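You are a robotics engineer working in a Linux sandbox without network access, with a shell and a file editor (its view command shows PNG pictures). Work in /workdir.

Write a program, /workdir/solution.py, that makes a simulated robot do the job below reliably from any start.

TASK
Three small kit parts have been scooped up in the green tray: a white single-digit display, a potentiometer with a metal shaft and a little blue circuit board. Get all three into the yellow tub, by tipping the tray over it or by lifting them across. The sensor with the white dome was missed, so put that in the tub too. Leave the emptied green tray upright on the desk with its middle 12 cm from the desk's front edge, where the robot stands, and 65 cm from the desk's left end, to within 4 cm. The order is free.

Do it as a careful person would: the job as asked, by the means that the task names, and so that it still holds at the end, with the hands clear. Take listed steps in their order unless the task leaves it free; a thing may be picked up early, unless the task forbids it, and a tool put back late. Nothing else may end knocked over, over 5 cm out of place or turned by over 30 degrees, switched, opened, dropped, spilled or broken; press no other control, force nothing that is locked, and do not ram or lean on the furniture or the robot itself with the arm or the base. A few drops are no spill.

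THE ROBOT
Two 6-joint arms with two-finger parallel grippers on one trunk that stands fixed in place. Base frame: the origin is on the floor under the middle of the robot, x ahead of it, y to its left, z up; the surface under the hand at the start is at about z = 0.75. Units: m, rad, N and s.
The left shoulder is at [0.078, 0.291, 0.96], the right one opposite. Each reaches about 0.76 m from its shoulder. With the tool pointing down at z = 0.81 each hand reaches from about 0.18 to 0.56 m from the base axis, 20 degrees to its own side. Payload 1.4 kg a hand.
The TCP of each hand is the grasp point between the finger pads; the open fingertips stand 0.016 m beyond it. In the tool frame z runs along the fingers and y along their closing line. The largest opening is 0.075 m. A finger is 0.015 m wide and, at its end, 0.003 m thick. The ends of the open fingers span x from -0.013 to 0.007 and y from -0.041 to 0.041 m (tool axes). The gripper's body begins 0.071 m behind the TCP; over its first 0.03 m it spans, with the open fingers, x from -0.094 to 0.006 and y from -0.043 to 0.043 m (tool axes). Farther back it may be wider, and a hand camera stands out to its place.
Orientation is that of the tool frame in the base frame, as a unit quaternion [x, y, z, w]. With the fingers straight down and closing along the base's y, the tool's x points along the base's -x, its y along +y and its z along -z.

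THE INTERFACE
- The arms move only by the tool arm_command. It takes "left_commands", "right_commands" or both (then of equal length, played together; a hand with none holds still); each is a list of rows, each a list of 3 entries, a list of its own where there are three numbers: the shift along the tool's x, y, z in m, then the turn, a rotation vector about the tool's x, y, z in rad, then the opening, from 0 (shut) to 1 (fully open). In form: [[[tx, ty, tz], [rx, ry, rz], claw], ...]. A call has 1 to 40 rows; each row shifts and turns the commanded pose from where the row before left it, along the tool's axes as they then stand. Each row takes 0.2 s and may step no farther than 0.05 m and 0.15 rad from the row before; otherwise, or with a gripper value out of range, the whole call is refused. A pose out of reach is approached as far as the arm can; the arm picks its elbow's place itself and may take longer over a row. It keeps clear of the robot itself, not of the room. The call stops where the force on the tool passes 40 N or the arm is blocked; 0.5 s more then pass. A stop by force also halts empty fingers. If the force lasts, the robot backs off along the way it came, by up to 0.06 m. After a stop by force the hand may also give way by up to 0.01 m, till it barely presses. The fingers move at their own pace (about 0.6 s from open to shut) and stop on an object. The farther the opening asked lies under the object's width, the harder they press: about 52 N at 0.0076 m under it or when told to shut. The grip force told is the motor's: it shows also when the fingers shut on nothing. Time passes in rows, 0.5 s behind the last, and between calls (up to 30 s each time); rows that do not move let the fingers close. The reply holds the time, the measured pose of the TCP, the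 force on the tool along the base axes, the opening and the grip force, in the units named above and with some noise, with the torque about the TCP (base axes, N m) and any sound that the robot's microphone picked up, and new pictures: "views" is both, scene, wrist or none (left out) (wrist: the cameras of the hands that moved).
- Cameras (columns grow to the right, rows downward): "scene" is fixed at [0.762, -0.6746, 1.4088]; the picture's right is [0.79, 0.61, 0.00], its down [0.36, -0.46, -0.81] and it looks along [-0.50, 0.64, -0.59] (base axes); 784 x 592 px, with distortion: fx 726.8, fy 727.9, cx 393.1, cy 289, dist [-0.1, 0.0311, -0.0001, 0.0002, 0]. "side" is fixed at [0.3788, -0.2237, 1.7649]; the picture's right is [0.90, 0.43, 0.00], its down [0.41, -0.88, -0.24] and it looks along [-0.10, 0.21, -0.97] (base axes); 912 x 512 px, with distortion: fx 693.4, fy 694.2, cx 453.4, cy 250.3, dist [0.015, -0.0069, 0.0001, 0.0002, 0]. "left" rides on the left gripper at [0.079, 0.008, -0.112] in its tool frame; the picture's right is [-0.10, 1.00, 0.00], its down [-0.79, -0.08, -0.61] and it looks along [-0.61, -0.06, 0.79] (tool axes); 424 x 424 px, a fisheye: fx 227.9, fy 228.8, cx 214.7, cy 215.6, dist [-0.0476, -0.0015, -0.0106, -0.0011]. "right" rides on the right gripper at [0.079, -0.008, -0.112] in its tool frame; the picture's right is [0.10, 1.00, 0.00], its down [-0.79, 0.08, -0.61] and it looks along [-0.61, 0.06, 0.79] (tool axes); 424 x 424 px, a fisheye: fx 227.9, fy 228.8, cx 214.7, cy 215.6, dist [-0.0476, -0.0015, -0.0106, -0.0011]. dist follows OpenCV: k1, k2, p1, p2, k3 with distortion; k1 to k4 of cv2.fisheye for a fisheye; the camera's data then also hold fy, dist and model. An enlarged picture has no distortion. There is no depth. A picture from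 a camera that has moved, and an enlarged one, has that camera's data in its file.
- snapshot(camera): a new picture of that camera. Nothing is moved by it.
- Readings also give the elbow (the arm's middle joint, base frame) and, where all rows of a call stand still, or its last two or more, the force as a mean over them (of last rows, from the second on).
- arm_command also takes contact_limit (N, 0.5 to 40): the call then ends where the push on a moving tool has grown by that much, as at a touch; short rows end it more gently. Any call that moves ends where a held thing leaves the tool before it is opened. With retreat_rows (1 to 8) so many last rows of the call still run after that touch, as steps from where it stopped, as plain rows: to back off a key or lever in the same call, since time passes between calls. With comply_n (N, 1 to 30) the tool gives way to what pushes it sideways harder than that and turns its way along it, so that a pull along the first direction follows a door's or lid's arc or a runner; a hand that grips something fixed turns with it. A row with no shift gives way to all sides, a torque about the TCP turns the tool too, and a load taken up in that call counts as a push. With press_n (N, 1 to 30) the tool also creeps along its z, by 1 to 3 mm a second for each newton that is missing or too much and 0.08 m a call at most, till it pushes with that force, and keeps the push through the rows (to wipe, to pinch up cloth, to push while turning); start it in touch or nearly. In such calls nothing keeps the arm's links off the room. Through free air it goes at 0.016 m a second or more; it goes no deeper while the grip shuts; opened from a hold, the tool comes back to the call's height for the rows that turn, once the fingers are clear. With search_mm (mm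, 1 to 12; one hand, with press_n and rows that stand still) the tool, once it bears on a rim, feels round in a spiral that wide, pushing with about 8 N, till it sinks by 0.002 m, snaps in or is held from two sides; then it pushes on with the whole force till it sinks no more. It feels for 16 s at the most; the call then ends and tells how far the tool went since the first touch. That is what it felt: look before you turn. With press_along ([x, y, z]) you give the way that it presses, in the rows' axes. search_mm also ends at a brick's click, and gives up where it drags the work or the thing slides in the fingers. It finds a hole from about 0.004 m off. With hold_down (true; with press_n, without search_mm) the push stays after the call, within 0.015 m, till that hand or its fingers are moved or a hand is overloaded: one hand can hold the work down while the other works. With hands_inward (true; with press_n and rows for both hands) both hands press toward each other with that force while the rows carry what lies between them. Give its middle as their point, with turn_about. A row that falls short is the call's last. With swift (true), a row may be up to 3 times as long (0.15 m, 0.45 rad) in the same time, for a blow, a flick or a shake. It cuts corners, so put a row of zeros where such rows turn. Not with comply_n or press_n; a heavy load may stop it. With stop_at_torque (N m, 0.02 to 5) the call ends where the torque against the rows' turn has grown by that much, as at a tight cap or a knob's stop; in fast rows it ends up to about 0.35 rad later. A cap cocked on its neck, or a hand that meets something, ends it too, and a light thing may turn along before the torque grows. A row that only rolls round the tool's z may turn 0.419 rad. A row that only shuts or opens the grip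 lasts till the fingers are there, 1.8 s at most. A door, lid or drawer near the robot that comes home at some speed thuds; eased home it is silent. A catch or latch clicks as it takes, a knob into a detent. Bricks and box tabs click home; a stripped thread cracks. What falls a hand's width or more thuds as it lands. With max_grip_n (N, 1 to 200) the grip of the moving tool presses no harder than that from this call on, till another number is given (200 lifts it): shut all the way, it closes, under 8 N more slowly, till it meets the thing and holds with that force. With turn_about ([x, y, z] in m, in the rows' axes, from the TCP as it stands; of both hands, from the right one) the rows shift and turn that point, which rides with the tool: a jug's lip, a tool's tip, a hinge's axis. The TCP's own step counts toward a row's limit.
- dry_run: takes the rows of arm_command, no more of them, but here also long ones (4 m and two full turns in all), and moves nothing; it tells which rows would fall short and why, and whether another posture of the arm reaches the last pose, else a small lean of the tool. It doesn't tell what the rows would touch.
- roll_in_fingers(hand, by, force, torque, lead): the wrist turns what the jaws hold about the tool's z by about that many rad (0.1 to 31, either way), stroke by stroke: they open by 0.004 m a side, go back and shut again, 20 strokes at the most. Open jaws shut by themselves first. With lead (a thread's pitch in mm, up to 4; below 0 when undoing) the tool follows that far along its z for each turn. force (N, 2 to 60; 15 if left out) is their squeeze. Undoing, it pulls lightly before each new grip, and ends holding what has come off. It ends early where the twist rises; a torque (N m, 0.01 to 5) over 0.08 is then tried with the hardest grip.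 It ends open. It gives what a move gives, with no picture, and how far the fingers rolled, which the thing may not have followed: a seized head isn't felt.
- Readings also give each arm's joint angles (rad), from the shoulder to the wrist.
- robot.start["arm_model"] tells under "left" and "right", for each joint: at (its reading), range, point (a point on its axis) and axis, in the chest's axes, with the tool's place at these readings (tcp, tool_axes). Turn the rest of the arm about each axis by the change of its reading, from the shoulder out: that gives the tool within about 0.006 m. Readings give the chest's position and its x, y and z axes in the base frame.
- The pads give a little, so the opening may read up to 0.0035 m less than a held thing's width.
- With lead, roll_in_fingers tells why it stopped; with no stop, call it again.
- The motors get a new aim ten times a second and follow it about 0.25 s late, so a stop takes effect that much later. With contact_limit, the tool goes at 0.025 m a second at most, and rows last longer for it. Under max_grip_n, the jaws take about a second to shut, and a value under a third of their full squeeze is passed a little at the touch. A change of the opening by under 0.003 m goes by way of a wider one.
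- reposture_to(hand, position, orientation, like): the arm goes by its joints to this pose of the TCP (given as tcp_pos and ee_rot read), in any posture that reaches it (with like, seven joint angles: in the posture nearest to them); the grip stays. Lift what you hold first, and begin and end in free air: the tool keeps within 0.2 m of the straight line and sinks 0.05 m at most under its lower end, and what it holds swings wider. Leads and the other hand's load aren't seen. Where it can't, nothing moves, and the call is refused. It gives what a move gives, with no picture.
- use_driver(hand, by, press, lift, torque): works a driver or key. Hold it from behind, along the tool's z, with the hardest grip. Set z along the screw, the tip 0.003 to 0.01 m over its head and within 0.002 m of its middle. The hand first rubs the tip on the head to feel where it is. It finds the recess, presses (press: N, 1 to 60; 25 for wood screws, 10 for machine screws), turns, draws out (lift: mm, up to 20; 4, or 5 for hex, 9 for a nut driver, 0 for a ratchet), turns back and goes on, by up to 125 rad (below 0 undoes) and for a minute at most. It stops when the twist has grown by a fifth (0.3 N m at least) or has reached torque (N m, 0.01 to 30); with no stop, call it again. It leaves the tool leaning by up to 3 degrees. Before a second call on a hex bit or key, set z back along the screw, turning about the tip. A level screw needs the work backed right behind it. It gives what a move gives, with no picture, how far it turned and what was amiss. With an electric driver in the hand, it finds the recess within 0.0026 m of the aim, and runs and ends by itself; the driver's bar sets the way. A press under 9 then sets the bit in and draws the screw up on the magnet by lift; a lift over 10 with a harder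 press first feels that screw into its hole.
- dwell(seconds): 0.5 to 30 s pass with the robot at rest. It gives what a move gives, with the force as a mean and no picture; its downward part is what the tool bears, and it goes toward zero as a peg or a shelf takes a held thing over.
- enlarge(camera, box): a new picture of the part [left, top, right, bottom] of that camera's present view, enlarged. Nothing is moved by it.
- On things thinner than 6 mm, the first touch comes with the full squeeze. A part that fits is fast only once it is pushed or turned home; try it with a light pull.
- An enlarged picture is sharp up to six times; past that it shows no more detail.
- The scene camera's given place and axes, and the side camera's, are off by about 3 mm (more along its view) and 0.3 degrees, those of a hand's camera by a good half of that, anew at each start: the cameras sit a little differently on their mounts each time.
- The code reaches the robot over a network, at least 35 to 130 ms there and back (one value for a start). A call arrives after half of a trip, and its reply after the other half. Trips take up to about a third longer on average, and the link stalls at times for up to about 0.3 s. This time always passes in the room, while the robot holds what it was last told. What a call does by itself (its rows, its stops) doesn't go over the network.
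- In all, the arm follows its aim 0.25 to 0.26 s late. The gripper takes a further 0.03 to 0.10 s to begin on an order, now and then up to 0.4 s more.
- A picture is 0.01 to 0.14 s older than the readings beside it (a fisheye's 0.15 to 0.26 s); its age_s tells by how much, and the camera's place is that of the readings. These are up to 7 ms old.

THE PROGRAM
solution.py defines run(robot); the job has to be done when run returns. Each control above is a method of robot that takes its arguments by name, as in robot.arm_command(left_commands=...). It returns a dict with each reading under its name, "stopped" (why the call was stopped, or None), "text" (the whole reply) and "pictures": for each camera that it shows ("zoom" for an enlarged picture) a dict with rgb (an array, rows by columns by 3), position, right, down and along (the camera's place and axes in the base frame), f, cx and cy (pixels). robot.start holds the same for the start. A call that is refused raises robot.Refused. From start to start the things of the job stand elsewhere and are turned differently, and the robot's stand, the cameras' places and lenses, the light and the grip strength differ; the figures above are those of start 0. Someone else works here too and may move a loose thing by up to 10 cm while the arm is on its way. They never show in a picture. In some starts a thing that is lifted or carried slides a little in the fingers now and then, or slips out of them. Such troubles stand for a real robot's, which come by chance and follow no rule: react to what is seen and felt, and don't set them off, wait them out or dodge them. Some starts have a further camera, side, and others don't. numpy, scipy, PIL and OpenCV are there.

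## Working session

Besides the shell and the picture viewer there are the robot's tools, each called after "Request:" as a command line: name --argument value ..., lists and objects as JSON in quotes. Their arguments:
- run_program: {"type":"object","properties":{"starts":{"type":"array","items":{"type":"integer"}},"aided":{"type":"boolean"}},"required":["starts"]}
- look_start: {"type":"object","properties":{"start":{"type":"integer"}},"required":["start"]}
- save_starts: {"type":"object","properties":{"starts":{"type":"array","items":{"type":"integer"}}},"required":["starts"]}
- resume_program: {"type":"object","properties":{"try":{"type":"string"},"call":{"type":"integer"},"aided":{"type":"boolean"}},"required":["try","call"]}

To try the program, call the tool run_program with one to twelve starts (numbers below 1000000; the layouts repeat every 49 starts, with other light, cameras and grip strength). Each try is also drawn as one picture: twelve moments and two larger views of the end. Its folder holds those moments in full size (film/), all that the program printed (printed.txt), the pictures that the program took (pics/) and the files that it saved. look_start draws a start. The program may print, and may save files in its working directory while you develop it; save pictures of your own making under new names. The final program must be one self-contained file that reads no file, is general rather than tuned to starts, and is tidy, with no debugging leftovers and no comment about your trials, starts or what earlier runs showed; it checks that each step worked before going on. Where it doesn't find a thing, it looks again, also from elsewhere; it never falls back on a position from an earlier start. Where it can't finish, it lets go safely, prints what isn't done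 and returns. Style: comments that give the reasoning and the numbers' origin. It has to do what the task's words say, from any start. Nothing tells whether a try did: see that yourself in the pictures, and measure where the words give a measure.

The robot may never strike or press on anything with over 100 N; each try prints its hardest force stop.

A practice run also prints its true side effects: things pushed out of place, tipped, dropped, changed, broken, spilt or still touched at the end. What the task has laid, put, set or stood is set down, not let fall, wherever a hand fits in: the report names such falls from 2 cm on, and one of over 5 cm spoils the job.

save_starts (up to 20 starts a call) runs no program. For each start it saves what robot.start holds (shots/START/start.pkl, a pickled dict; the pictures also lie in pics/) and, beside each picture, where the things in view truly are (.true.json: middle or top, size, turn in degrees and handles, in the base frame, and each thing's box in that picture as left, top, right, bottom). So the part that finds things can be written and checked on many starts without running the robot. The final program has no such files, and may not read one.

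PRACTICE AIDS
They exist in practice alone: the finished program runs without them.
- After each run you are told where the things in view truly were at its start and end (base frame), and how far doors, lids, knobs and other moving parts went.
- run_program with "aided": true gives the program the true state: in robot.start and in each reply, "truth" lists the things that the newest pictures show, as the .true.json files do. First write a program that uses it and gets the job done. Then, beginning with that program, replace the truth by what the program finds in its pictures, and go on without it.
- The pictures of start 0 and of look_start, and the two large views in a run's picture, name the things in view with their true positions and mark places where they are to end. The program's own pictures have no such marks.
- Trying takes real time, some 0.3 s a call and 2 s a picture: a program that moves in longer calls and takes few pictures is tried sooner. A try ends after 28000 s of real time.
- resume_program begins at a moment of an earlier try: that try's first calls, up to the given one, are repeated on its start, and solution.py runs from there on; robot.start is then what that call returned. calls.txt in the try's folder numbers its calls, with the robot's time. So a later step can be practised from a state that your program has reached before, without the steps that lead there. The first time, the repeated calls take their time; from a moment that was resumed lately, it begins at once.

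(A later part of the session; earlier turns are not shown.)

```bash
cd /workdir; sed -n 300,580p src/f_job.py
```

```text
    # Taking the small things

    def best_arm(self, thing):
        """The arm that can both take a thing there and set it down in the tub."""
        load = PAD + 0.012 * np.vstack([np.eye(3), -np.eye(3)])

        def cost(arm):
            return (plan_grasp(arm, self.obstacles(thing), thing).cost
                    + plan_release(arm, self.obstacles(), self.bins[TUB], load, 0.034).cost
                    + 8 * arm.span(thing.middle))

        return min(self.arms, key=cost)

    def arm_for(self, place):
        """The best arm for a small thing whose shape is not known yet."""
        chart = Chart(place, 0.02, 0.002)
        disc = np.linalg.norm(chart.xy - place[:2], axis=-1) < 0.012
        return self.best_arm(Part(chart, disc, DESK + WALL, np.float32(disc)))

    def take_from_tray(self, is_sensor=False):
        self.carrier = self.carrier or self.arm_for(self.bins[TRAY].middle)
        arm = self.use(self.carrier)
        self.parts = parts_in_tray(self.inspect(arm, TRAY), self.bins[TRAY])
        if not self.parts:
            return
        obstacles = self.obstacles()
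        plan, part = min(((plan_grasp(arm, obstacles + [p for p in self.parts if p is not part],
                                      part, self.shun), part) for part in self.parts),
                         key=lambda option: option[0].cost)
        if plan.place is None:
            self.carrier = None
            raise Trouble('the parts are out of reach')
        self.hover(arm, plan, obstacles)
        if checked := self.confirm(arm, TRAY, plan):
            self.pick(arm, checked, (part.cloud - plan.place) @ plan.axes, is_sensor)

    def locate_sensor(self):
        """Enlarge the likeliest places of each whole picture until one may be the sensor.
        From afar it scores 0.5 to 0.8 and other things up to 0.5, so a hand must make sure."""
        for _, view, enlarge in self.vantages():
            best = None
            for place in apart(sensor_candidates(view, 6), self.not_sensor):
                zoom = enlarge(place, 0.04)
                sensor = fit_sensor(zoom, place, 0.012)
                if sensor.likeness > (best.likeness if best else 0.42):
                    best, sensor.middle = sensor, zoom.on_plane(zoom.project(sensor.middle), Sensor.STANDING)
                if sensor.likeness > 0.58:
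                    break
            if best:
                return best
        self.not_sensor.clear()
        raise Trouble('the sensor was not found')

    def sight_sensor(self, arm):
        """Measure the sensor from the hand. Its height is known, which sets the arm's."""
        known = self.sensor
        found = fit_sensor(arm.look(known.middle, 0.04), known.middle, 0.022)
        if found.likeness < 0.47:
            self.sensor = None
            self.not_sensor.append(known.middle)
            raise Trouble('the sensor is not where it seemed to be')
        shift = np.r_[known.middle[:2], Sensor.STANDING] - found.middle
        slack = 0.004 if np.linalg.norm(shift) < 0.02 else 1.0
        place = arm.pose[0]
        arm.learn(np.eye(3), shift, np.array([1, 1, 1, slack, slack, 0.001]))
        found.middle = found.middle + arm.pose[0] - place
        self.sensor = found
        return found

    def take_in_sight(self, arm, sight, is_sensor):
        """Take a thing outside the tray. The arm's error changes with its posture, so
        `sight` measures the thing anew until the hand hovers where it is to grasp."""
        plan = NO_PLAN
        for _ in range(5):
            thing = sight()
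            last, obstacles = plan, self.obstacles(thing)
            plan = plan_grasp(arm, obstacles, thing, self.shun, last.axes)
            if plan.place is None:
                raise Trouble('a thing lies out of reach')
            if (last.place is not None and np.linalg.norm(plan.place - last.place) < 0.012
                    and np.linalg.norm(plan.axes - last.axes) < 0.16):
                break
            self.hover(arm, plan, obstacles)
        self.pick(arm, plan, (thing.cloud - plan.place) @ plan.axes, is_sensor)

    def take_sensor(self):
        self.sensor = self.sensor or self.locate_sensor()
        arm = self.use(self.best_arm(self.sensor))
        self.look_from_above(arm, self.sensor.middle)
        self.take_in_sight(arm, partial(self.sight_sensor, arm), True)

    def sight_stray(self, arm, place):
        """The small thing that lies at a place, on the wood or on the mat."""
        view, chart = arm.look(place, 0.06), Chart(place, 0.05, 0.001)
        region = np.linalg.norm(chart.xy - place[:2], axis=-1) < 0.05
        floor = DESK + 0.002 * (WORKSPACE.read(np.float32(self.ground.bare), place[None])[0] < 0.5)
        for known in self.bins.values():
            region &= known.silhouette(view, chart, floor + 0.006) == 0
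        near = [part for part in find_parts(view, chart, floor, region)
                if 1.2e-4 < part.area < 12e-4 and np.linalg.norm(part.middle - place) < 0.025]
        if not near:
            self.not_stray.append(place)
            raise Trouble('what looked like a dropped thing is none')
        return min(near, key=lambda part: np.linalg.norm(part.middle - place))

    def take_stray(self, is_sensor):
        """Look for a thing that was dropped, nearest first to where it was last held."""
        for name, view, _ in self.vantages():
            places = self.ground.newcomers(view, self.before.get(name), self.bins.values())
            places = [place for place in apart(places, self.not_stray)
                      if np.linalg.norm((place - self.last_touch)[:2]) < 0.45]
            if places:
                place = min(places, key=lambda place: np.linalg.norm(place - self.last_touch))
                break
        else:
            self.tries[self.fetch_sensor if is_sensor else self.fetch_part] += 3
            raise Trouble('the dropped thing is out of sight')
        arm = self.use(self.arm_for(place))
        self.look_from_above(arm, place)
        if is_sensor:
            upright = fit_sensor(arm.look(place, 0.04), place, 0.022)
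            if upright.likeness > 0.52:
                self.sensor = upright
                return
        self.take_in_sight(arm, partial(self.sight_stray, arm, place), is_sensor)

    def fetch_part(self):
        self.take_stray(False)

    def fetch_sensor(self):
        self.take_from_tray(True)
        if not self.parts:
            self.take_stray(True)
        self.parts = []

    def pick(self, arm, plan, points, is_sensor):
        """Pinch and lift a thing whose points are given in tool axes."""
        self.shun.append(plan.axes[:, 1])
        self.last_touch = plan.place
        self.sensor_touched |= is_sensor
        if self.approach(arm, plan, -0.02 * plan.axes[:, 2]) > 0.007:
            raise Trouble('the fingers met something on their way in')
        if arm.fingers(0.0, max_grip_n=20) < EMPTY:
            raise Trouble('the fingers caught nothing')
        self.load = Load(arm, points[::len(points) // 80 + 1], plan, is_sensor)
        self.tries[self.deliver] = 0
        # Drawing back a little first takes the thing out from under any rim beside it.
        away = plan.place + 0.01 * (UP - plan.axes[:, 2])
        arm.glide(away, plan.axes)
        arm.glide(np.r_[away[:2], plan.place[2] + CARRY], plan.axes)
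        self.hold_on()
        self.shun.clear()

    # Into the tub

    def hold_on(self):
        if self.load.arm.width < EMPTY:
            raise Trouble('the thing has slipped out')

    def deliver(self):
        """Set the load down on the tub's floor, or on what lies there."""
        arm, points = self.load.arm, self.load.points
        for attempt in range(4):
            self.hold_on()
            if attempt:
                self.inspect(arm, TUB)
            plan = plan_release(arm, self.obstacles(), self.bins[TUB], points, arm.width + 0.009,
                                self.spots, self.shun)
            if plan.place is None:
                raise Trouble('the tub is out of reach')
            self.shun.append(plan.axes[:, 1])
            travel(arm, self.obstacles(), plan.place + CARRY * UP, plan.axes, points, speed=0.12)
            if plan := self.confirm(arm, TUB, plan):
                break
        else:
            raise Trouble('the tub does not stay in one place')
        self.hold_on()
        # Things in the tub are up to 25 mm high; what stops the load sooner is the rim.
        if self.approach(arm, plan, TUB.height * UP) > 0.025:
            raise Trouble("the load met the tub's rim")
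        self.hold_on()
        arm.fingers(plan.opening)
        self.spots.append(np.r_[(plan.place + plan.axes @ points.mean(0))[:2], self.bins[TUB].middle[2]])
        self.load, self.let_go, self.last_touch = None, self.load, arm.pose[0]
        self.shun.clear()
        arm.glide(plan.place + CARRY * UP, plan.axes)

    def count(self):
        """A thing is in the tub if it left the fingers between its walls, or else if more
        of its floor is covered than before; a thing covers 1 to 7 cm^2."""
        filled = filling(self.inspect(self.use(self.let_go.arm), TUB), self.bins[TUB])
        tub = self.bins[TUB]
        within = tub.outside(self.last_touch) < -0.008 and self.last_touch[2] < tub.middle[2] + 0.005
        if within or filled > self.filled + 1.5e-4:
            self.sensor_done |= self.let_go.is_sensor
            self.parts_done += not self.let_go.is_sensor
        self.filled, self.let_go = filled, None

    # Keeping order

    def recover(self):
        """After a trouble: keep what is still held, get the hands clear, and look afresh."""
        if self.load and self.load.arm.fingers(0.0) < EMPTY:
            self.load, self.let_go, self.last_touch = None, self.load, self.load.arm.pose[0]
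        for arm in self.arms:
            place, axes = arm.pose
            if not (self.load and self.load.arm is arm):
                arm.opening = max(arm.opening, arm.width + 0.008, 0.02)
                if place[2] < DESK + CARRY:
                    arm.fingers(arm.opening)
            if place[2] < DESK + CARRY:
                arm.glide(np.r_[place[:2], DESK + CARRY + 0.015], axes)
        if not self.load:
            self.survey()
        self.shaken = False

    def put_back(self):
        """A load that cannot be delivered is set down, if possible where it was taken."""
        arm, points, grasp, _ = self.load
        with suppress(Trouble):
            travel(arm, self.obstacles(), grasp.place + CARRY * UP, grasp.axes, points, speed=0.12)
        place, axes = arm.pose
        with suppress(Trouble):
            arm.glide(np.r_[place[:2], grasp.place[2] + 0.002], axes, speed=0.04)
        arm.fingers(arm.width + 0.009)
        self.load, self.shaken = None, True
        self.carrier = next(other for other in self.arms if other is not arm)

    def next_step(self):
        """The first step that is needed and has not used up its tries."""
        sensor_astray = not self.sensor_done and self.sensor_touched and not self.sensor
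        found_bins = len(self.bins) == 2
        steps = [(self.recover, self.shaken, 50),
                 (self.deliver, self.load, 3),
                 (self.put_back, self.load, 30),
                 (self.count, self.let_go, 16),
                 (self.begin, not self.before, 3),
                 (self.find_goal, self.goal is None, 3),
                 (self.shift_tray, found_bins and self.goal is not None and self.tray_off() > 0.025, 8),
                 (self.take_from_tray, found_bins and self.parts != [], 14),
                 (self.fetch_part, self.last_touch is not None and self.parts == []
                  and self.parts_done < PARTS, 6),
                 (self.fetch_sensor, sensor_astray, 6),
                 (self.take_sensor, found_bins and not self.sensor_done, 6),
                 (self.survey, not self.checked, 4)]
        return next((step for step, needed, limit in steps if needed and self.tries[step] < limit), None)

    def work(self):
        while step := self.next_step():
            self.tries[step] += 1
            self.checked = step == self.survey
            try:
                step()
            except (Trouble, self.robot.Refused) as trouble:
                print(f'Trouble in {step.__name__}: {trouble}')
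                self.shaken = True

    def undone(self):
        placed = self.goal is not None and self.tray_off() < 0.035
        return [text for text, done in (
            (f'only {self.parts_done} of the {PARTS} parts were seen to reach the tub', self.parts_done >= PARTS),
            ('the tray is not known to be empty', self.parts == []),
            ('the sensor was not seen to reach the tub', self.sensor_done),
            ('the tray is not at its place', placed)) if not done]


def run(robot):
    job = Job(robot)
    job.work()
    undone = job.undone()
    print('Not done: ' + '; '.join(undone) if undone else 'Done.')
```

```bash
cd /workdir; cat src/c_bins.py src/c_desk.py src/c_sensor.py
```

```text
from a_geom import *


# ---------------------------------------------------------------- tray and tub

# Outer sizes. `ridge` weighs red, green and blue so that the lit top of the rim stands
# out both from the shaded walls and from the wood. `period` is the turn that looks alike.
Kind = namedtuple('Kind', 'name length width height colour ridge period')
TRAY = Kind('green tray', 0.130, 0.090, 0.0242, 'green', (-0.7, 1.0, 0.0), np.pi)
TUB = Kind('yellow tub', 0.074, 0.074, 0.050, 'yellow', (0.5, 0.5, -1.0), np.pi / 2)
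WALL = 0.002


class Bin:
    """The tray or the tub, standing upright on the desk; `rough` until its rim is fitted."""

    def __init__(self, kind, place, yaw, rough=False):
        self.kind, self.yaw, self.rough = kind, yaw, rough
        self.middle = np.array([place[0], place[1], DESK + kind.height])
        self.axes = rot(UP * yaw)
        self.half = np.array([kind.length, kind.width]) / 2

    def outside(self, points):
        """Level distance from the outer faces of the walls, negative within them."""
        return box_distance((points - self.middle) @ self.axes[:, :2], self.half)

    def distance(self, points):
        """Distance from the walls."""
        level = abs(self.outside(points) + WALL / 2) - WALL / 2
        return extruded(level, points[..., 2] - self.middle[2])

    def corners(self, drop=0.0):
        signs = np.array([(1, 1), (-1, 1), (-1, -1), (1, -1)])
        return self.middle + (signs * self.half) @ self.axes[:, :2].T - UP * drop

    def rim(self):
        """Points along the rim's outer edge, short of the round corners, and their normals."""
        points, normals = [], []
        corners = self.corners()
        for first, second in zip(corners, np.roll(corners, -1, 0)):
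            length = np.linalg.norm(second - first)
            along = (second - first) / length
            steps = np.arange(0.008, length - 0.0079, 0.003)
            points.append(first + steps[:, None] * along)
            normals.append(np.tile(np.cross(along, UP), (len(steps), 1)))
        return np.vstack(points), np.vstack(normals)

    def silhouette(self, view, chart, z):
        """The cells that the bin takes up in a view that is laid out at height z."""
        rays = np.vstack([self.corners(), self.corners(self.kind.height)]) - view.position
        cells = chart.index(view.position + rays * (z - view.position[2]) / rays[:, 2:])[:, ::-1]
        mask = np.zeros(chart.xy.shape[:2], np.uint8)
        cv2.fillConvexPoly(mask, cv2.convexHull(np.int32(cells * 16)), 1, shift=4)
        return mask


def find_bin(view, kind):
    """The place where a patch of the bin's colour has the bin's outline, or None."""
    top = DESK + kind.height
    if view.position[2] < top + 0.03:
        return None
    colour = getattr(view.colours, kind.colour).astype(np.float32)
    # Wood speaks against the bin; other colours may be contents, a label or a finger.
    votes = colour - 0.9 * view.colours.wood - 0.1 * (1 - colour)
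    spread = cv2.blur(view.sample(colour, WORKSPACE.at(top)),
                      (int(kind.width / WORKSPACE.cell),) * 2)
    best_score, best = 0.4, None
    for share, place in WORKSPACE.peaks(spread, 0.05, 3):
        if share < 0.3:
            break
        chart = Chart(place, 0.14, 0.0015)
        plan, coloured = (view.sample(image, chart.at(top)) for image in (votes, colour))
        for yaw in np.arange(0, kind.period, np.radians(3)):
            shape = Bin(kind, place, yaw).silhouette(view, chart, top)
            ring = cv2.dilate(shape, chart.disc(0.012)) - shape
            scores = (cv2.filter2D(plan, -1, np.float32(shape), borderType=0)
                      - cv2.filter2D(coloured, -1, np.float32(ring), borderType=0)) / shape.sum()
            if scores.max() > best_score:
                best_score = scores.max()
                best = Bin(kind, chart.xy[np.unravel_index(scores.argmax(), scores.shape)], yaw, True)
    return best


def fit_rim(view, guess, level):
    """Fit the rim to the picture's ridges. Gives the turn about its middle, the shift and
    the share of the rim that was found. `level` is for a camera whose tilt is known."""
    ridge = ndimage.gaussian_filter(view.rgb @ np.float32(guess.kind.ridge), 0.7)
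    points, normals = guess.rim()
    arms, ends = points - guess.middle, abs(normals @ guess.axes[:, 0]) > 0.5
    leeway = np.array([0.01, 0.01, 0.1, 0.02, 0.02, 0.0005] if level
                      else [0.1, 0.1, 0.1, 0.02, 0.02, 0.02])

    def moved(motion, offsets):
        return guess.middle + motion[3:] + offsets @ rot(motion[:3]).T

    def refine(motion, reach):
        across = np.linspace(-reach, reach, 61)

        def step_at(depth):
            inner, outer = (view.sample(ridge, moved(motion, arms[:, None] + normals[:, None]
                                                     * (across[:, None] - depth + side)), np.nan)
                            for side in (-0.0004, 0.0004))
            return inner - outer

        # The rim's top is a stripe that is brighter than what lies on either side of it.
        # Where the outer wall is turned away, its edge against the desk is plainer still.
        rise, fall = step_at(0.0), -step_at(WALL)
        skyline = dot(view.position - moved(motion, arms), normals) < 0.003
        strength = np.nan_to_num(np.minimum(rise, fall) + 0.3 * (rise + fall)
                                 + skyline[:, None] * np.maximum(rise, 0))
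        peak = strength.argmax(1)
        found = (strength.max(1) > 2) & (peak > 0) & (peak < len(across) - 1)
        if found.sum() < 20:
            return motion, 0.0
        on_rim = arms[found] + normals[found] * across[peak[found], None]
        seen = view.project(moved(motion, on_rim))
        along = view.project(moved(motion, on_rim + 0.001 * np.cross(normals[found], UP))) - seen
        square = along[:, ::-1] * [1, -1] / (np.linalg.norm(along, axis=1, keepdims=True) + 1e-9)
        pixel = np.linalg.norm(guess.middle - view.position) / view.focal[0]

        def misfit(trial):
            off = dot(view.project(moved(trial, arms[found])) - seen, square) * pixel
            return np.r_[off, 0.0001 * trial / leeway]

        fit = least_squares(misfit, motion, loss='cauchy', f_scale=max(0.0001, reach / 15),
                            x_scale=leeway, max_nfev=6)
        # Two parallel sides alone would leave the bin free to slide along them.
        fitting = np.flatnonzero(found)[abs(fit.fun[:-6]) < 0.00025]
        return fit.x, min(sides[fitting].sum() / sides.sum() for sides in (ends, ~ends))

    tilts = [(0, 0)] if level else [(0, 0), (1, 0), (-1, 0), (0, 1), (0, -1)]
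    best_motion, best_share = np.zeros(6), 0.0
    for tilt in tilts:
        motion = np.r_[0.08 * np.array(tilt), np.zeros(4)]
        for reach in (0.010, 0.006, 0.003, 0.0015, 0.001):
            motion, share = refine(motion, reach)
        if share > best_share:
            best_motion, best_share = motion, share
        if share > 0.8:
            break
    return best_motion[:3], best_motion[3:], best_share
from c_bins import *


# ---------------------------------------------------------------- the desk and what lies on it

class Heap:
    """Things known by the cells that they cover and a height that they stay under."""

    def __init__(self, chart, covered, top):
        self.chart, self.top = chart, top
        self.level = np.clip(chart.depth(~covered) - chart.depth(covered), -1, 1)

    def distance(self, points):
        return extruded(self.chart.read(self.level, points, 1.0), points[..., 2] - self.top)


class Part(Heap):
    """A small loose thing, known by its outline and its shades. None is over 17 mm high."""

    def __init__(self, chart, covered, floor, shade):
        super().__init__(chart, covered, floor + 0.017)
        self.floor, self.area = floor, covered.sum() * chart.cell ** 2
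        cells = chart.at(floor + 0.006)[covered]
        self.middle = cells.mean(0)
        # Each part is brightest where it is most solid: the display's body, the
        # potentiometer's can, the terminal block on the thin board.
        self.core = np.average(cells, 0, np.clip(shade[covered], 0.03, 1))
        self.slack = np.zeros(3)
        # Their edges run square to each other, so four times their angle is alike for all.
        slopes = (ndimage.sobel(shade, 0) + 1j * ndimage.sobel(shade, 1))[chart.grow(covered, 0.002)]
        self.yaw = np.angle(np.sum(abs(slopes) ** 2 * np.exp(4j * np.angle(slopes)))) / 4
        edge = covered & ~chart.grow(covered, -chart.cell)
        self.cloud = np.vstack([chart.at(floor + z)[edge] for z in (0.004, 0.008, 0.012)])


def find_parts(view, chart, floor, region):
    """Small things that stand out from the plain surface that fills most of a region."""
    points = chart.at(floor + 0.006)
    region = region & view.shows(points)
    if region.sum() < 100:
        return []
    colours = view.colours
    plans = [view.sample(image, points) for image in (colours.red, colours.blue, colours.shade)]
    usual = [np.median(plan[region]) for plan in plans]
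    red, blue, shade = (plan - middle for plan, middle in zip(plans, usual))
    tint = unit(np.array(usual[:2]))
    # At a thing's edges the light changes by over 12 % a millimetre; a sheen has no edges.
    busy = region & (ndimage.gaussian_gradient_magnitude(shade, 0.7) > 0.12)
    smooth = np.float32(region & ~ndimage.binary_fill_holes(chart.grow(chart.grow(busy, 0.005), -0.003)))

    def past_sheen(plan):
        sheen = ndimage.gaussian_filter(plan * smooth, 6) / (ndimage.gaussian_filter(smooth, 6) + 1e-3)
        return plan - np.maximum(sheen, 0)

    # Shade makes a surface darker and its tint deeper, so that is no sign of a thing. A
    # paler tint, another tint or more light are; the limits lie just past what stains show.
    odd = region & ((past_sheen(-red * tint[0] - blue * tint[1]) > 0.18) | (past_sheen(shade) > 0.33)
                    | (abs(red * tint[1] - blue * tint[0]) > 0.32))
    odd = ndimage.binary_fill_holes(chart.grow(chart.grow(odd, 0.002), -0.002))
    # Things that touch are told apart by their thick middles; pins and shafts are thin.
    groups = ndimage.label(odd)[0]
    depth = cv2.GaussianBlur(chart.depth(odd), (0, 0), 1.0)
    cores = [core for core in chart.peaks(depth, 0.018, 8) if core[0] > 0.0025]
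    if not cores:
        return []
    remoteness = [np.where(groups == groups[tuple(np.int32(chart.index(place).round()))],
                           np.linalg.norm(chart.xy - place, axis=-1) - radius, 1.0)
                  for radius, place in cores]
    nearest, claimed = np.argmin(remoteness, 0), np.min(remoteness, 0) < 0.02
    return [Part(chart, claimed & (nearest == index), floor, shade) for index in range(len(cores))]


def open_floor(view, container):
    """A chart round a bin, and the cells of its floor that no wall hides."""
    chart = Chart(container.middle, 0.09, 0.001)
    points = chart.at(DESK + WALL + 0.006)
    mouth = view.on_plane(view.project(points), container.middle[2])
    return chart, np.maximum(container.outside(points), container.outside(mouth) + 0.001) < -WALL


def parts_in_tray(view, tray):
    chart, region = open_floor(view, tray)
    return find_parts(view, chart, DESK + WALL, region)


def filling(view, tub):
    """How much (m^2) of the tub's floor is covered."""
    chart, region = open_floor(view, tub)
    points = chart.at(DESK + WALL + 0.006)
    covered = view.sample(np.float32(view.colours.yellow), points) < 0.5
    return np.sum(covered & region & view.shows(points)) * chart.cell ** 2


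class Ground:
    """Where pictures have shown bare desk, and where the one high thing near the work, a
    whitish kit box. All else is taken for the mat and the flat packs that lie on it."""

    PACKS, BOX = DESK + 0.013, DESK + 0.039

    def __init__(self):
        self.bare = np.zeros(WORKSPACE.xy.shape[:2], bool)
        self.box = np.zeros_like(self.bare, np.uint8)

    def add(self, view):
        colours, grow = view.colours, WORKSPACE.grow
        wood = np.float32(colours.wood | colours.green | colours.yellow)
        bare = (view.sample(wood, WORKSPACE.at(DESK)) > 0.5) & view.shows(WORKSPACE.at(DESK))
        self.bare |= grow(grow(bare, -0.015), 0.015)

    def add_box(self, view):
        """The box stands where a wide patch is white both at its foot and at its rim."""
        colours, grow = view.colours, WORKSPACE.grow
        bright = colours.light > 1.45 * np.median(colours.light[colours.wood])
        white = np.float32(ndimage.binary_fill_holes(colours.grey & bright))
        box = np.all([view.sample(white, WORKSPACE.at(z)) > 0.5 for z in (DESK, self.BOX)], 0)
        patches, count = ndimage.label(grow(grow(box & ~self.bare, -0.03), 0.03))
        for index in range(1, count + 1):
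            corners = cv2.boxPoints(cv2.minAreaRect(np.argwhere(patches.T == index)))
            cv2.fillConvexPoly(self.box, np.int32(corners * 16), 1, shift=4)

    def newcomers(self, view, before, bins):
        """Places of small things that lie on what was bare wood, or that an earlier picture
        from the same camera did not show."""
        points, grow, now = WORKSPACE.at(DESK + 0.008), WORKSPACE.grow, view.colours
        odd = grow(self.bare, -0.012) & (view.sample(np.float32(now.wood), points) < 0.5)
        if before:
            changes = [ndimage.gaussian_filter(getattr(now, name) - getattr(before.colours, name), 1.0)
                       for name in ('red', 'blue', 'shade')]
            odd |= view.sample(np.linalg.norm(changes, axis=0), points) > 0.3
        odd &= view.shows(WORKSPACE.at(DESK))
        for known in bins:
            odd &= ~grow(known.silhouette(view, WORKSPACE, DESK + 0.008), 0.004)
        groups, count = ndimage.label(grow(grow(grow(odd, 0.003), -0.006), 0.003))
        # The things cover 2 to 8 cm^2, and look up to three times as large from aslant.
        return [points[groups == index].mean(0) for index in range(1, count + 1)
                if 1e-4 < np.sum(groups == index) * WORKSPACE.cell ** 2 < 25e-4]

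    def heaps(self, free):
        """The obstacles, but for the cells known to be free."""
        grow = WORKSPACE.grow
        covered = grow(grow(~self.bare & ~free, -0.009), 0.009)
        return [Heap(WORKSPACE, covered, self.PACKS),
                Heap(WORKSPACE, grow(self.box, 0.003) & ~self.bare, self.BOX)]


# The desk's front edge: the heading that leads from it onto the desk, a point on it, and
# the length (m) over which it showed.
Edge = namedtuple('Edge', 'inward point length')


def tints(view, near):
    """How much redder and how much deeper each pixel is than the wood round a place."""
    colours = view.colours
    red, blue = (ndimage.gaussian_filter(image, 1.0) for image in (colours.red, colours.blue))
    around = Chart(near, 0.15, 0.004).at(DESK)
    around = around[view.sample(np.float32(colours.wood), around) > 0.9]
    if len(around) < 50:
        return np.zeros_like(red), np.zeros_like(red)
    usual = np.median([view.sample(red, around), view.sample(blue, around)], 1)
    tint = unit(usual)
    return blue * tint[0] - red * tint[1], (red - usual[0]) * tint[0] + (blue - usual[1]) * tint[1]


def drop(profile, band):
    """By how much the mean over a band falls at each place along the first axis."""
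    return ndimage.correlate1d(profile, np.repeat([1, 0, -1], [band, 1, band]) / band, 0)


def find_front(view, tray):
    """The straight line between tray and robot that best parts the desk from all else."""
    redder, deeper = tints(view, tray.middle)
    # Floor and walls are yellower than the desk by 0.06 to 0.1, and the robot is far paler.
    desk = np.clip((redder + 0.07) / 0.06, 0, 1) * np.clip((deeper + 0.25) / 0.1, 0, 1)
    back, along = np.arange(0.02, 0.6, 0.003)[:, None], np.arange(-0.6, 0.6, 0.012)[:, None]

    def edge(inward):
        feet = np.r_[tray.middle[:2], DESK] - back * heading(inward)
        points = feet[:, None] + along * heading(inward + np.pi / 2)
        seen = ndimage.minimum_filter1d(view.shows(points), 17, 0, mode='constant')
        lengths = 0.012 * (drop(view.sample(desk, points), 8) * seen).sum(1)
        return Edge(inward, feet[lengths.argmax()], lengths.max())

    rough = max(map(edge, degrees(-72, 72, 4)), key=lambda one: one.length)
    return max(map(edge, rough.inward + degrees(-3, 3, 0.5)), key=lambda one: one.length)


def find_end(view, front):
    """How far left of the front edge's point the desk ends, or None. The wood's colour
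    drifts with the light, so the end is the first sudden change along the bare front strip."""
    left = np.arange(0.15, 1.2, 0.003)
    points = (front.point + left[:, None, None] * heading(front.inward + np.pi / 2)
              + np.arange(0.02, 0.19, 0.005)[:, None] * heading(front.inward))
    redder, deeper = tints(view, front.point + 0.15 * heading(front.inward))
    # Beyond the end all is yellower, paler and lighter; together that makes 5 or more.
    wooden = view.sample(redder / 0.02 + deeper / 0.05 - view.colours.shade / 0.08, points)
    hiding = ndimage.binary_dilation(view.colours.green | view.colours.yellow | (view.hand > 0), iterations=4)
    seen = view.shows(points) & (view.sample(np.float32(hiding), points) < 0.5)
    seen &= seen.sum(1, keepdims=True) >= 10
    falls = np.nan_to_num(drop(np.ma.median(np.ma.array(wooden, mask=~seen), 1).filled(np.nan), 6))
    ends = left[(falls > 3) & (falls == ndimage.maximum_filter1d(falls, 11))]
    return ends[0] if len(ends) else None
from a_geom import *


# ---------------------------------------------------------------- the sensor

def rectangle(half_x, half_y, z, step=0.003):
    """Points round a level rectangle, and their outward normals."""
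    points, normals = [], []
    for sign in (1, -1):
        for x in np.arange(step / 2, half_x, step):
            points += [(x, sign * half_y, z), (-x, sign * half_y, z)]
            normals += [(0, sign, 0)] * 2
        for y in np.arange(step / 2, half_y, step):
            points += [(sign * half_x, y, z), (sign * half_x, -y, z)]
            normals += [(sign, 0, 0)] * 2
    return np.array(points), np.array(normals, float)


class Sensor:
    """The sensor on its feet: a green board that carries a white plinth and the dome.
    Its pose is the middle of the board's top, then its yaw. Sizes are from pictures."""

    BOARD = (0.012, 0.016)
    PLINTH, PLINTH_TOP = 0.0115, 0.0031
    DOME, DOME_MIDDLE = 0.0107, 0.003
    FEET = 0.0103
    STANDING = DESK + 0.002 + FEET

    def __init__(self, pose, likeness):
        self.middle, self.yaw, self.likeness = pose[:3], pose[3], likeness

    @property
    def core(self):
        return self.middle + self.DOME_MIDDLE * UP

    @property
    def slack(self):
        """How far the pads may sit from the core either way: the long sides are flat."""
        return 0.005 * heading(self.yaw + np.pi / 2)

    @property
    def floor(self):
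        return self.middle[2] - self.FEET

    @staticmethod
    def whiteness(view):
        return view.colours.grey * np.clip((view.colours.light - 40) / 30, 0, 1)

    @classmethod
    def score_turns(cls, view, places, reach):
        """For each place the best score, and the yaw that gives it."""
        yaws = degrees(0, 165, 15)
        scores = np.array([np.concatenate([
            cls.score(view, np.c_[some, np.full(len(some), yaw)], reach)
            for some in np.array_split(places, len(places) // 1000 + 1)]) for yaw in yaws])
        return scores.max(0), yaws[scores.argmax(0)]

    @classmethod
    def score(cls, view, poses, reach):
        """How well the picture fits each pose, from 0 to 1: outlines that differ from what
        lies `reach` beside them, green at the board's ends, and a white dome."""
        middles, axes = poses[:, None, :3], rot(poses[:, 3:] * UP)
        # All is worked out in the sensor's own axes.
        eye = (view.position - middles) @ axes
        dome = cls.DOME_MIDDLE * UP
        sight = unit(dome - eye)
        level = unit(np.cross(sight, UP))

        def seen(image, points):
            return view.sample(image, middles + points @ np.swapaxes(axes, 1, 2))

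        def past_dome(points):
            return np.linalg.norm(np.cross(dome - eye, unit(points - eye)), axis=-1) > cls.DOME + 3e-4

        def past(points, half, z):
            rays = points - eye
            crossing = points + rays * (z - points[..., 2:]) / rays[..., 2:]
            return (abs(crossing[..., :2]) > half).any(-1)

        def past_top(points):
            return past_dome(points) & past(points, cls.PLINTH, cls.PLINTH_TOP)

        def edge(points, normals, visible):
            """How much brighter the inside is, and how long each piece of edge looks."""
            rays = unit(points - eye)
            along = np.cross(np.cross(normals, UP), rays)
            across = unit(along * np.sign(dot(along, normals))[..., None])
            return step(points, across), visible * np.linalg.norm(along, axis=-1)

        def step(points, across):
            return np.tanh(2.5 * (seen(view.colours.shade, points - reach * across)
                                  - seen(view.colours.shade, points + reach * across)))

        def mean(values, weights):
            return (values * weights).sum(1) / (weights.sum(1) + 1)

        board, board_normals = rectangle(*cls.BOARD, 0.0)
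        plinth, plinth_normals = rectangle(cls.PLINTH, cls.PLINTH, cls.PLINTH_TOP)
        angles = degrees(-10, 190, 12.5)[:, None]
        radial = np.cos(angles) * level + np.sin(angles) * np.cross(level, sight)
        skyline = dome + cls.DOME * radial
        x, y, z, side = grid([-0.009, 0.009], [-0.013, 0.013], [-0.004, -0.0065, -0.009], [-1, 1])
        feet = np.stack([x, y, z], -1) + 0.002 * side[:, None] * level
        board_edge = edge(board, board_normals, past_top(board))
        plinth_edge = edge(plinth, plinth_normals, past_dome(plinth))
        # The plinth's sides and what lies behind the dome may be brighter or darker.
        edges = mean(np.hstack([board_edge[0], abs(plinth_edge[0]), abs(step(skyline, radial)),
                                -step(feet, side[:, None] * level)]),
                     np.hstack([board_edge[1], plinth_edge[1],
                                past(skyline, cls.PLINTH, cls.PLINTH_TOP) & (skyline[..., 2] > cls.PLINTH_TOP),
                                past(feet, cls.BOARD, 0.0) & past(feet, cls.BOARD, -0.0016)]))
        ends = np.stack(grid([-0.009, -0.006, -0.003, 0.003, 0.006, 0.009], [-0.0137, 0.0137], [0]), -1)
        green = mean(seen(np.clip(-view.colours.red / 0.3, 0, 1), ends), past_top(ends))
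        face = dome + np.hstack([0.004 * radial[:, ::4], 0.008 * radial[:, 2:-2:2]])
        white = seen(cls.whiteness(view), face).mean(1)
        return white * (0.6 * edges + 0.4 * green)

    @property
    def cloud(self):
        """Points on the board, the feet, the plinth and the dome."""
        turn, rise = grid(degrees(0, 337.5, 22.5), np.radians([10, 25, 45, 70]))
        dome = self.DOME * (heading(turn) * np.cos(rise)[:, None] + UP * np.sin(rise)[:, None])
        points = np.vstack([rectangle(*self.BOARD, 0.0)[0],
                            rectangle(0.010, 0.013, -0.006, 0.006)[0],
                            rectangle(0.010, 0.013, -self.FEET, 0.012)[0],
                            rectangle(self.PLINTH, self.PLINTH, self.PLINTH_TOP)[0],
                            dome + self.DOME_MIDDLE * UP])
        return self.middle + points @ rot(self.yaw * UP).T


def fit_sensor(view, near, radius):
    """The sensor's best pose within `radius` of a place, from an enlarged picture."""
    sight = unit(near - view.position)
    level = unit(np.cross(sight, UP))
    directions = np.array([level, np.cross(level, sight), sight])
    steps = np.arange(-radius, radius + 1e-6, 0.002)
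    places = near + np.stack(grid(steps, steps, [0.0]), -1) @ directions
    places = places[view.sample(Sensor.whiteness(view), places + 0.008 * UP) > 0.3]
    if not len(places):
        return Sensor(np.r_[near, 0], 0.0)
    scores, yaws = Sensor.score_turns(view, places, 0.0015)
    spread = np.diag([0.0, 0.0, 0.0, 0.1])
    spread[:3, :3] = [[0.001], [0.001], [0.006]] * directions
    fits = []
    for start in np.argsort(-scores)[:3]:
        pose = np.r_[places[start], yaws[start]]
        for reach, scale in ((0.0007, 1.0), (0.00035, 0.4)):
            pose, likeness = climb(lambda poses: Sensor.score(view, poses, reach), pose, scale * spread, 4)
        fits.append(Sensor(pose, likeness))
    return max(fits, key=lambda fit: fit.likeness)


def sensor_candidates(view, count):
    """Places in a whole picture that may hold the sensor, the likeliest first."""
    points = WORKSPACE.at(Sensor.STANDING)
    white = view.sample(Sensor.whiteness(view), points + 0.008 * UP)
    # The dome is white all over, and what lies round it is not.
    spots = (cv2.blur(white, (3, 3)) > 0.6) & (cv2.blur(white, (15, 15)) < 0.8)
    scores = np.zeros_like(white)
    if spots.any():
        scores[spots] = Sensor.score_turns(view, points[spots], 0.002)[0]
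    return [np.r_[place, Sensor.STANDING] for _, place in WORKSPACE.peaks(scores, 0.025, count)]
```

```bash
cd /workdir; cat dev/watch.py dev/spy.py dev/data.py dev/sh.py dev/t57.py dev/t23.py dev/t13.py
```

```text
from spy import *
import f_job,d_plan,functools
from f_job import *
from t13 import eul
from data import deskf
mm=lambda x:(np.asarray(x)*1000).round(1)
def trace(spy,obj,name,before=None,after=None):
    f=getattr(obj,name)
    @functools.wraps(f)
    def g(*a,**k):
        if before: before(*a,**k)
        try: r=f(*a,**k)
        except Trouble as e:
            if not hasattr(e,'seen'): e.seen=1; spy.note('TROUBLE',name,e)
            raise
        if after: after(r,*a,**k)
        return r
    setattr(obj,name,g)
def instrument(S,J):
    T=S.T
    def err(k):
        t=T.get(KEY[0] if k is TRAY else KEY[1]); b=J.bins.get(k)
        if not b: return ['none']
        if not t: return [b.middle[:2].round(3),np.degrees(b.yaw).round(1)]
        return mm((b.middle-t['c'])[:2]),np.degrees(wrap(b.yaw-np.radians(t['yaw']),k.period)).round(1)
    def insp(r,arm,k,*a): S.note('inspect',arm.side,k.name,*err(k),np.degrees(arm.error[:6]).round(1),mm(arm.error[6:]).round()); keep(S,'inspect '+k.name,r,bin=(J.bins[k].middle,J.bins[k].yaw))
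    trace(S,J,'inspect',after=insp)
    trace(S,J,'glance',after=lambda r,arm,k:S.note('glance',k.name,r and (mm((r.middle-J.bins[k].middle)[:2]),np.degrees(wrap(r.yaw-J.bins[k].yaw,k.period)).round(1)),*err(k)))
    def surv(r):
        S.note('survey',*err(TRAY),*err(TUB))
        for c,v in J.fixed.items(): keep(S,'parked '+c,v)
    trace(S,J,'survey',after=surv)
    trace(S,J,'search',before=lambda arm,k:S.note('SEARCH',k.name))
    trace(S,J,'approach',after=lambda r,arm,p,*a:S.note('approach',arm.side,mm(r),eul(p,arm),'o',mm(p.opening),'err',mm(arm.pose[0]-p.place),'bend %.2f'%(arm.joints[2]-.24)))
    trace(S,J,'sight_sensor',after=lambda r,arm:S.note('sight',round(r.likeness,2),r.middle,np.degrees(r.yaw).round()))
    trace(S,J,'sight_stray',after=lambda r,arm,p:S.note('stray',p,r.middle,int(r.area*1e6)))
    trace(S,J,'lookout',after=lambda r,*a:r and keep(S,'lookout',r))
    trace(S,J,'count',after=lambda r:S.note('count',J.parts_done,J.sensor_done,int(J.filled*1e6)))
    def goal(r):
        S.note('goal',J.goal)
        if 'desk' in T: S.note('goal err',mm((J.goal-deskf(T)(.28,.1))@rot(UP*np.radians(T['desk']['yaw']+90))))
    trace(S,J,'find_goal',after=goal)
    for n in('shift_tray','take_from_tray','take_sensor','find_goal','recover','fetch_part','fetch_sensor','deliver','put_back'):
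        trace(S,J,n,before=lambda *a,n=n:S.note('==',n))
    for a in J.arms:
        trace(S,a,'fingers',after=lambda r,o,**k:S.note('  fingers',round(o,4),r))
        trace(S,a,'check_eye',after=lambda r,a=a:S.note('  eye',a.side,r,mm(a.eye_error)))
        trace(S,a,'look',after=lambda r,*p,a=a:keep(S,('zoom ' if p else 'wide ')+a.side,r,pose=a.pose,at=p))
    def fs(r,v,near,rad): S.note('  fit_sensor',near,round(r.likeness,2)); keep(S,'sensor',v,near=near,r=rad)
    trace(S,f_job,'fit_sensor',after=fs)
    trace(S,f_job,'parts_in_tray',after=lambda r,*a:S.note('  parts',[int(p.area*1e6) for p in r]))
    trace(S,f_job,'find_front',after=lambda r,*a:S.note('  front',round(np.degrees(r.inward),1),r.point,round(r.length,2)))
    trace(S,f_job,'find_end',after=lambda r,*a:S.note('  end',r))
    trace(S,f_job,'fit_rim',after=lambda r,*a,**k:r[2]<.7 and S.note('  rim share',round(r[2],2)))
    trace(S,J.ground,'newcomers',after=lambda r,*a:S.note('  newcomers',[p[:2].round(3) for p in r]))
class Enough(Exception): pass
def run(robot,side=True,troubles=5):
    S=Spy(robot,side); J=Job(S); instrument(S,J)
    def stop():
        if J.tries[J.recover]>troubles or S.t>800: raise Enough
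    trace(S,J,'next_step',before=stop)
    try: J.work(); print(J.undone() or 'Done')
    except Enough: print('ENOUGH')
    except Exception: S.note(traceback.format_exc()); print('CRASH',traceback.format_exc()[-200:])
    S.note('END',*[(k[:6],(S.T[k]['c']).round(3)) for k in KEY if k in S.T]); dump()
"""Development harness: records truth, pictures and moves; not part of the final program."""
import sys; sys.path.insert(0,'/workdir/src'); sys.path.insert(0,'/workdir/dev')
import pickle,time,traceback,warnings,numpy as np,cv2
warnings.simplefilter('ignore'); np.set_printoptions(suppress=True,linewidth=200,precision=4)
OUT=open('notes.txt','w'); LOG=[]; CALLS=[]
KEY=('parts tray','spent cell tub','motion sensor','single-digit display','potentiometer','motor driver board')
class Spy:
    def __init__(s,robot,side=True):
        s.robot=robot; s.start=dict(robot.start); s.T={}; s.t=0; s.n=0; s.Refused=robot.Refused; s.upd(robot.start)
        if not side: s.start['pictures']={k:v for k,v in s.start['pictures'].items() if k!='side'}
    def upd(s,r):
        s.t=r.get('time',s.t)
        for t in r.get('truth',[]):
            n=t['name']; c=np.array(t.get('centre',t.get('top')))
            if n in KEY and n in s.T and np.linalg.norm((c-s.T[n]['c'])[:2])>.003: s.note('   MOVED',n,s.T[n]['c'],'->',c,t.get('yaw'),t.get('tilt'))
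            s.T[n]=dict(t,c=c)
    def note(s,*a): print('%5.1f #%d'%(s.t,s.n),*a,file=OUT,flush=True)
    def __getattr__(s,name):
        f=getattr(s.robot,name)
        def call(**kw):
            r=f(**kw); s.n+=1; s.upd(r); CALLS.append((s.n,name,kw,{k:v for k,v in r.items() if k not in('pictures','truth')}))
            if name=='arm_command':
                ex=[l for l in r['text'].split('\n') if not l.startswith(('left_','right_','chest','time','left joints','right joints'))]
                ex+=[l for l in r['text'].split('\n') if 'out of reach' in l and l not in ex]
                if ex or r['stopped']: s.note('   TEXT',r['stopped'],ex)
                for side in('left','right'):
                    if side+'_commands' in kw and np.linalg.norm(r[side+'_contact_force'])>18: s.note('   FORCE',r[side+'_contact_force'],r[side+'_tcp_pos'])
            return r
        return call
def keep(spy,tag,v,**kw):
    d={k:np.copy(x) if isinstance(x,np.ndarray) else x for k,x in v.__dict__.items() if k not in('rgb','colours','hand')}
    LOG.append(dict(tag=tag,n=spy.n,png=cv2.imencode('.png',v.rgb)[1],view=d,hand=cv2.imencode('.png',np.uint8(v.hand>.1))[1],T={k:spy.T[k] for k in KEY+('desk',) if k in spy.T},**kw))
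def dump(): pickle.dump(LOG,open('log.pkl','wb')); pickle.dump(CALLS,open('calls.pkl','wb'))
def trace(spy,obj,name,before=None,after=None):
    f=getattr(obj,name)
    def g(*a,**k):
        if before: before(*a,**k)
        r=f(*a,**k)
        if after: after(r,*a,**k)
        return r
    setattr(obj,name,g)
import sys,json,pickle,glob; sys.path.insert(0,'/workdir/src'); sys.path.insert(0,'/workdir/dev')
import numpy as np,cv2
from mont import mont
np.set_printoptions(suppress=True,linewidth=200,precision=4)
def start(s): return pickle.load(open(f'/workdir/shots/{s}/start.pkl','rb'))
def truth(s):
    T={}
    for f in glob.glob(f'/workdir/shots/{s}/pics/*.true.json'):
        d=json.load(open(f))
        for t in (d if isinstance(d,list) else d.get('things',d.get('truth'))): T.setdefault(t['name'],dict(t,c=np.array(t.get('centre',t.get('top')))))
    return T
def deskf(T):
    d=T['desk']; a=np.radians(d['yaw']+90); R=np.array([[np.cos(a),-np.sin(a),0],[np.sin(a),np.cos(a),0],[0,0,1]])
    return lambda x,y,z=.75: np.stack(np.broadcast_arrays(np.asarray(x)-.65,np.asarray(y)+.2,z),-1)@R.T+[d['c'][0],d['c'][1],0]
def logs(pattern,tag=''):
    from a_geom import View
    for f in sorted(glob.glob(f'/workdir/runs/{pattern}/log.pkl')):
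        for e in pickle.load(open(f,'rb')):
            if e['tag'].startswith(tag):
                v=View.__new__(View); v.__dict__.update(e['view']); v.rgb=cv2.imdecode(e['png'],1); v.hand=cv2.imdecode(e['hand'],0).astype(np.float32) if 'hand' in e else np.zeros(v.rgb.shape[:2],np.float32); e['v']=v; e['run']=f.split('/')[-2]; yield e
# python sh.py pattern cols size tag1 tag2 ... : montage of logged pictures
from data import *
pat,cols,size=sys.argv[1],int(sys.argv[2]),int(sys.argv[3]); ims=[];lab=[]
for p in pat.split(','):
  for e in logs(p):
    if any(e['tag']==t or (t.endswith('*') and e['tag'].startswith(t[:-1])) for t in sys.argv[4:]):
        i=e['v'].rgb[...,::-1]; k=size/max(i.shape[:2]); i=cv2.resize(i,None,fx=k,fy=k,interpolation=cv2.INTER_AREA)
        if not e['tag'].startswith(('parked','zoom s')) and e['v'].position[2]<1.35: i=i[::-1,::-1]
        ims.append(np.ascontiguousarray(i)); lab.append(e['run'][9:]+' #%d '%e['n']+e['tag'])
mont(ims,'/tmp/a.png',cols,1.0,lab)
from t13 import *
import warnings; warnings.simplefilter('ignore')
for s in map(int,sys.argv[1:]):
    t0=time.time();st=start(s);T=truth(s);f=deskf(T); y0=np.radians(T['desk']['yaw']+90)
    tub=Bin(TUB,T['spent cell tub']['c'],np.radians(T['spent cell tub']['yaw'])); t2=Bin(TRAY,f(.28,.1),y0+np.pi/2*0)
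    G=Ground(); v=View(st['pictures']['scene']); G.add(v); G.add_box(v)
    ob=G.heaps(tub.outside(WORKSPACE.at(0))<.008)+[tub,t2]
    load=PAD + 0.012 * np.vstack([np.eye(3), -np.eye(3)])
    for side in('left','right'):
        a=Arm(R_(st),side); t0=time.time(); r=plan_release(a,ob,tub,load,.033,[tub.middle+.01]); t1=time.time()-t0
        l=plan_look(a,ob,tub.middle,.09)
        if r.place is None: print(s,side,'none'); continue
        eye=l.place+l.axes@a.eye.position
        print('%2d'%s,side[0],eul(r,a),((r.place+r.axes@PAD-tub.middle)*1000).round(),'lack %.1f'%(1000*crowding(a,ob,r.place[None],r.axes[None],.037,load)[0]),'elbow %.2f'%a.solve(r.place,r.axes)[0][2],'%.0fs'%t1,'| look',eul(l,a),'rim seen %.2f'%past_beam(eye,tub.rim()[0]).mean())
from t13 import *
import warnings; warnings.simplefilter('ignore')
for s in map(int,sys.argv[1:]):
  for cam in('scene','side'):
    t0=time.time();st=start(s);T=truth(s);f=deskf(T); a=Arm(R_(st),'right'); y0=np.radians(T['desk']['yaw']+90)
    S=Sensor(np.r_[f(.619,-.107,.7623),y0+np.radians(-34)],1); G=Ground(); v=View(st['pictures'][cam]); G.add(v);G.add_box(v)
    ob=G.heaps(np.linalg.norm((WORKSPACE.at(0)-S.middle)[...,:2],axis=-1)<.035)
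    gs=plan_grasp(a,ob,S)
    H,sh,_=HANDS['right']; H=H.copy(); H[:,1]+=sh*gs.opening/2; pts=H@gs.axes.T+gs.place; cam_z=pts[H[:,0]>.06][:,2].min()
    loc=(pts-S.middle)@rot(UP*y0); low=pts[:,2]<.79; wall=(.0225-np.tan(np.radians(7))*loc[:,0]-loc[:,1])[low&(loc[:,0]>-.17)].min()
    hold=((np.array([.021,-.007])-loc[:,:2])@heading(np.radians(29))[:2])[pts[:,2]<.769].min()
    print('%2d'%s,cam[:2],'span %.3f'%a.span(S.middle),'box at %.0f'%(1000*ob[1].distance(S.middle[None])[0]),eul(gs,a),'o%.0f'%(gs.opening*1000),'%.0fs'%(time.time()-t0),((S.core-gs.place)@gs.axes*1000).round(1),'cam %.3f wall %.0f holder %.0f'%(cam_z,wall*1000,hold*1000),'bend %.2f'%(a.solve(gs.place,gs.axes)[0][2]-.24))
from data import *
from d_plan import *
import time
def box(c,yaw,L,W,H,z0):
    x,y,z=grid(np.arange(-L/2,L/2+1e-4,.002),np.arange(-W/2,W/2+1e-4,.002),np.arange(0,H,.003)); return np.c_[x,y,z]@rot(UP*yaw).T+[c[0],c[1],z0]
def rect(chart,c,yaw,L,W): return (abs((chart.xy-c[:2])@rot(UP*yaw)[:2,:2])<[L/2,W/2]).all(-1)
def clutter(T):
    f=deskf(T); y0=np.radians(T['desk']['yaw']+90); W=WORKSPACE; D=np.radians
    low=rect(W,f(.53,-.109),y0,.1,.08)|rect(W,f(.479,-.214),y0,.075,.127)|rect(W,f(.553,-.199),y0,.08,.067)|rect(W,f(.683,-.123),y0+D(27),.068,.062)|rect(W,f(.56,-.28),y0,.2,.16)
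    return [Heap(W,low,.77),Heap(W,rect(W,f(.572,.001),y0+D(-7),.188,.15)|rect(W,f(.592,.164),y0+D(-7),.188,.17),.789)]
def eul(p,a): 
    e=Rotation.from_matrix(p.axes).as_euler('ZYZ'); return '%5.1f y%4.0f t%3.0f r%4.0f'%(p.cost,np.degrees(wrap(e[0]-a.bearing(p.place))),180-np.degrees(e[1]),np.degrees(e[2]))
class R_:
    def __init__(s,st): s.start=st
if __name__=='__main__':
  import warnings; warnings.simplefilter('ignore')
  for s in map(int,sys.argv[1:]):
    t0=time.time();st=start(s);T=truth(s);f=deskf(T); arms=[Arm(R_(st),x) for x in('left','right')]
    tray=Bin(TRAY,T['parts tray']['c'],np.radians(T['parts tray']['yaw'])); tub=Bin(TUB,T['spent cell tub']['c'],np.radians(T['spent cell tub']['yaw']))
    ob=clutter(T); goal=f(.28,.1); y0=np.radians(T['desk']['yaw']+90); t2=Bin(TRAY,goal,tray.yaw)
    sens=box(f(.619,-.107),y0+np.radians(-34),.024,.032,.02,.752); board=box(f(.325,.09),y0,.028,.022,.013,.753)
    for a in arms:
        sh=plan_shift(a,ob+[tub],[],tray,goal)[0]; g=plan_grasp(a,ob+[tub,t2],board,.753); gs=plan_grasp(a,ob+[tub,t2],sens,.752)
        load=box([0,0],0,.028,.022,.013,.002); r=plan_release(a,ob+[tub,t2],tub,load,.03,.014)
        print('%2d'%s,a.side[0],' | '.join(n+' '+(eul(p,a) if p.place is not None else ' '*21) for n,p in(('shift',sh),('board',g),('sens',gs),('rel',r))),'%.0fs'%(time.time()-t0))
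```

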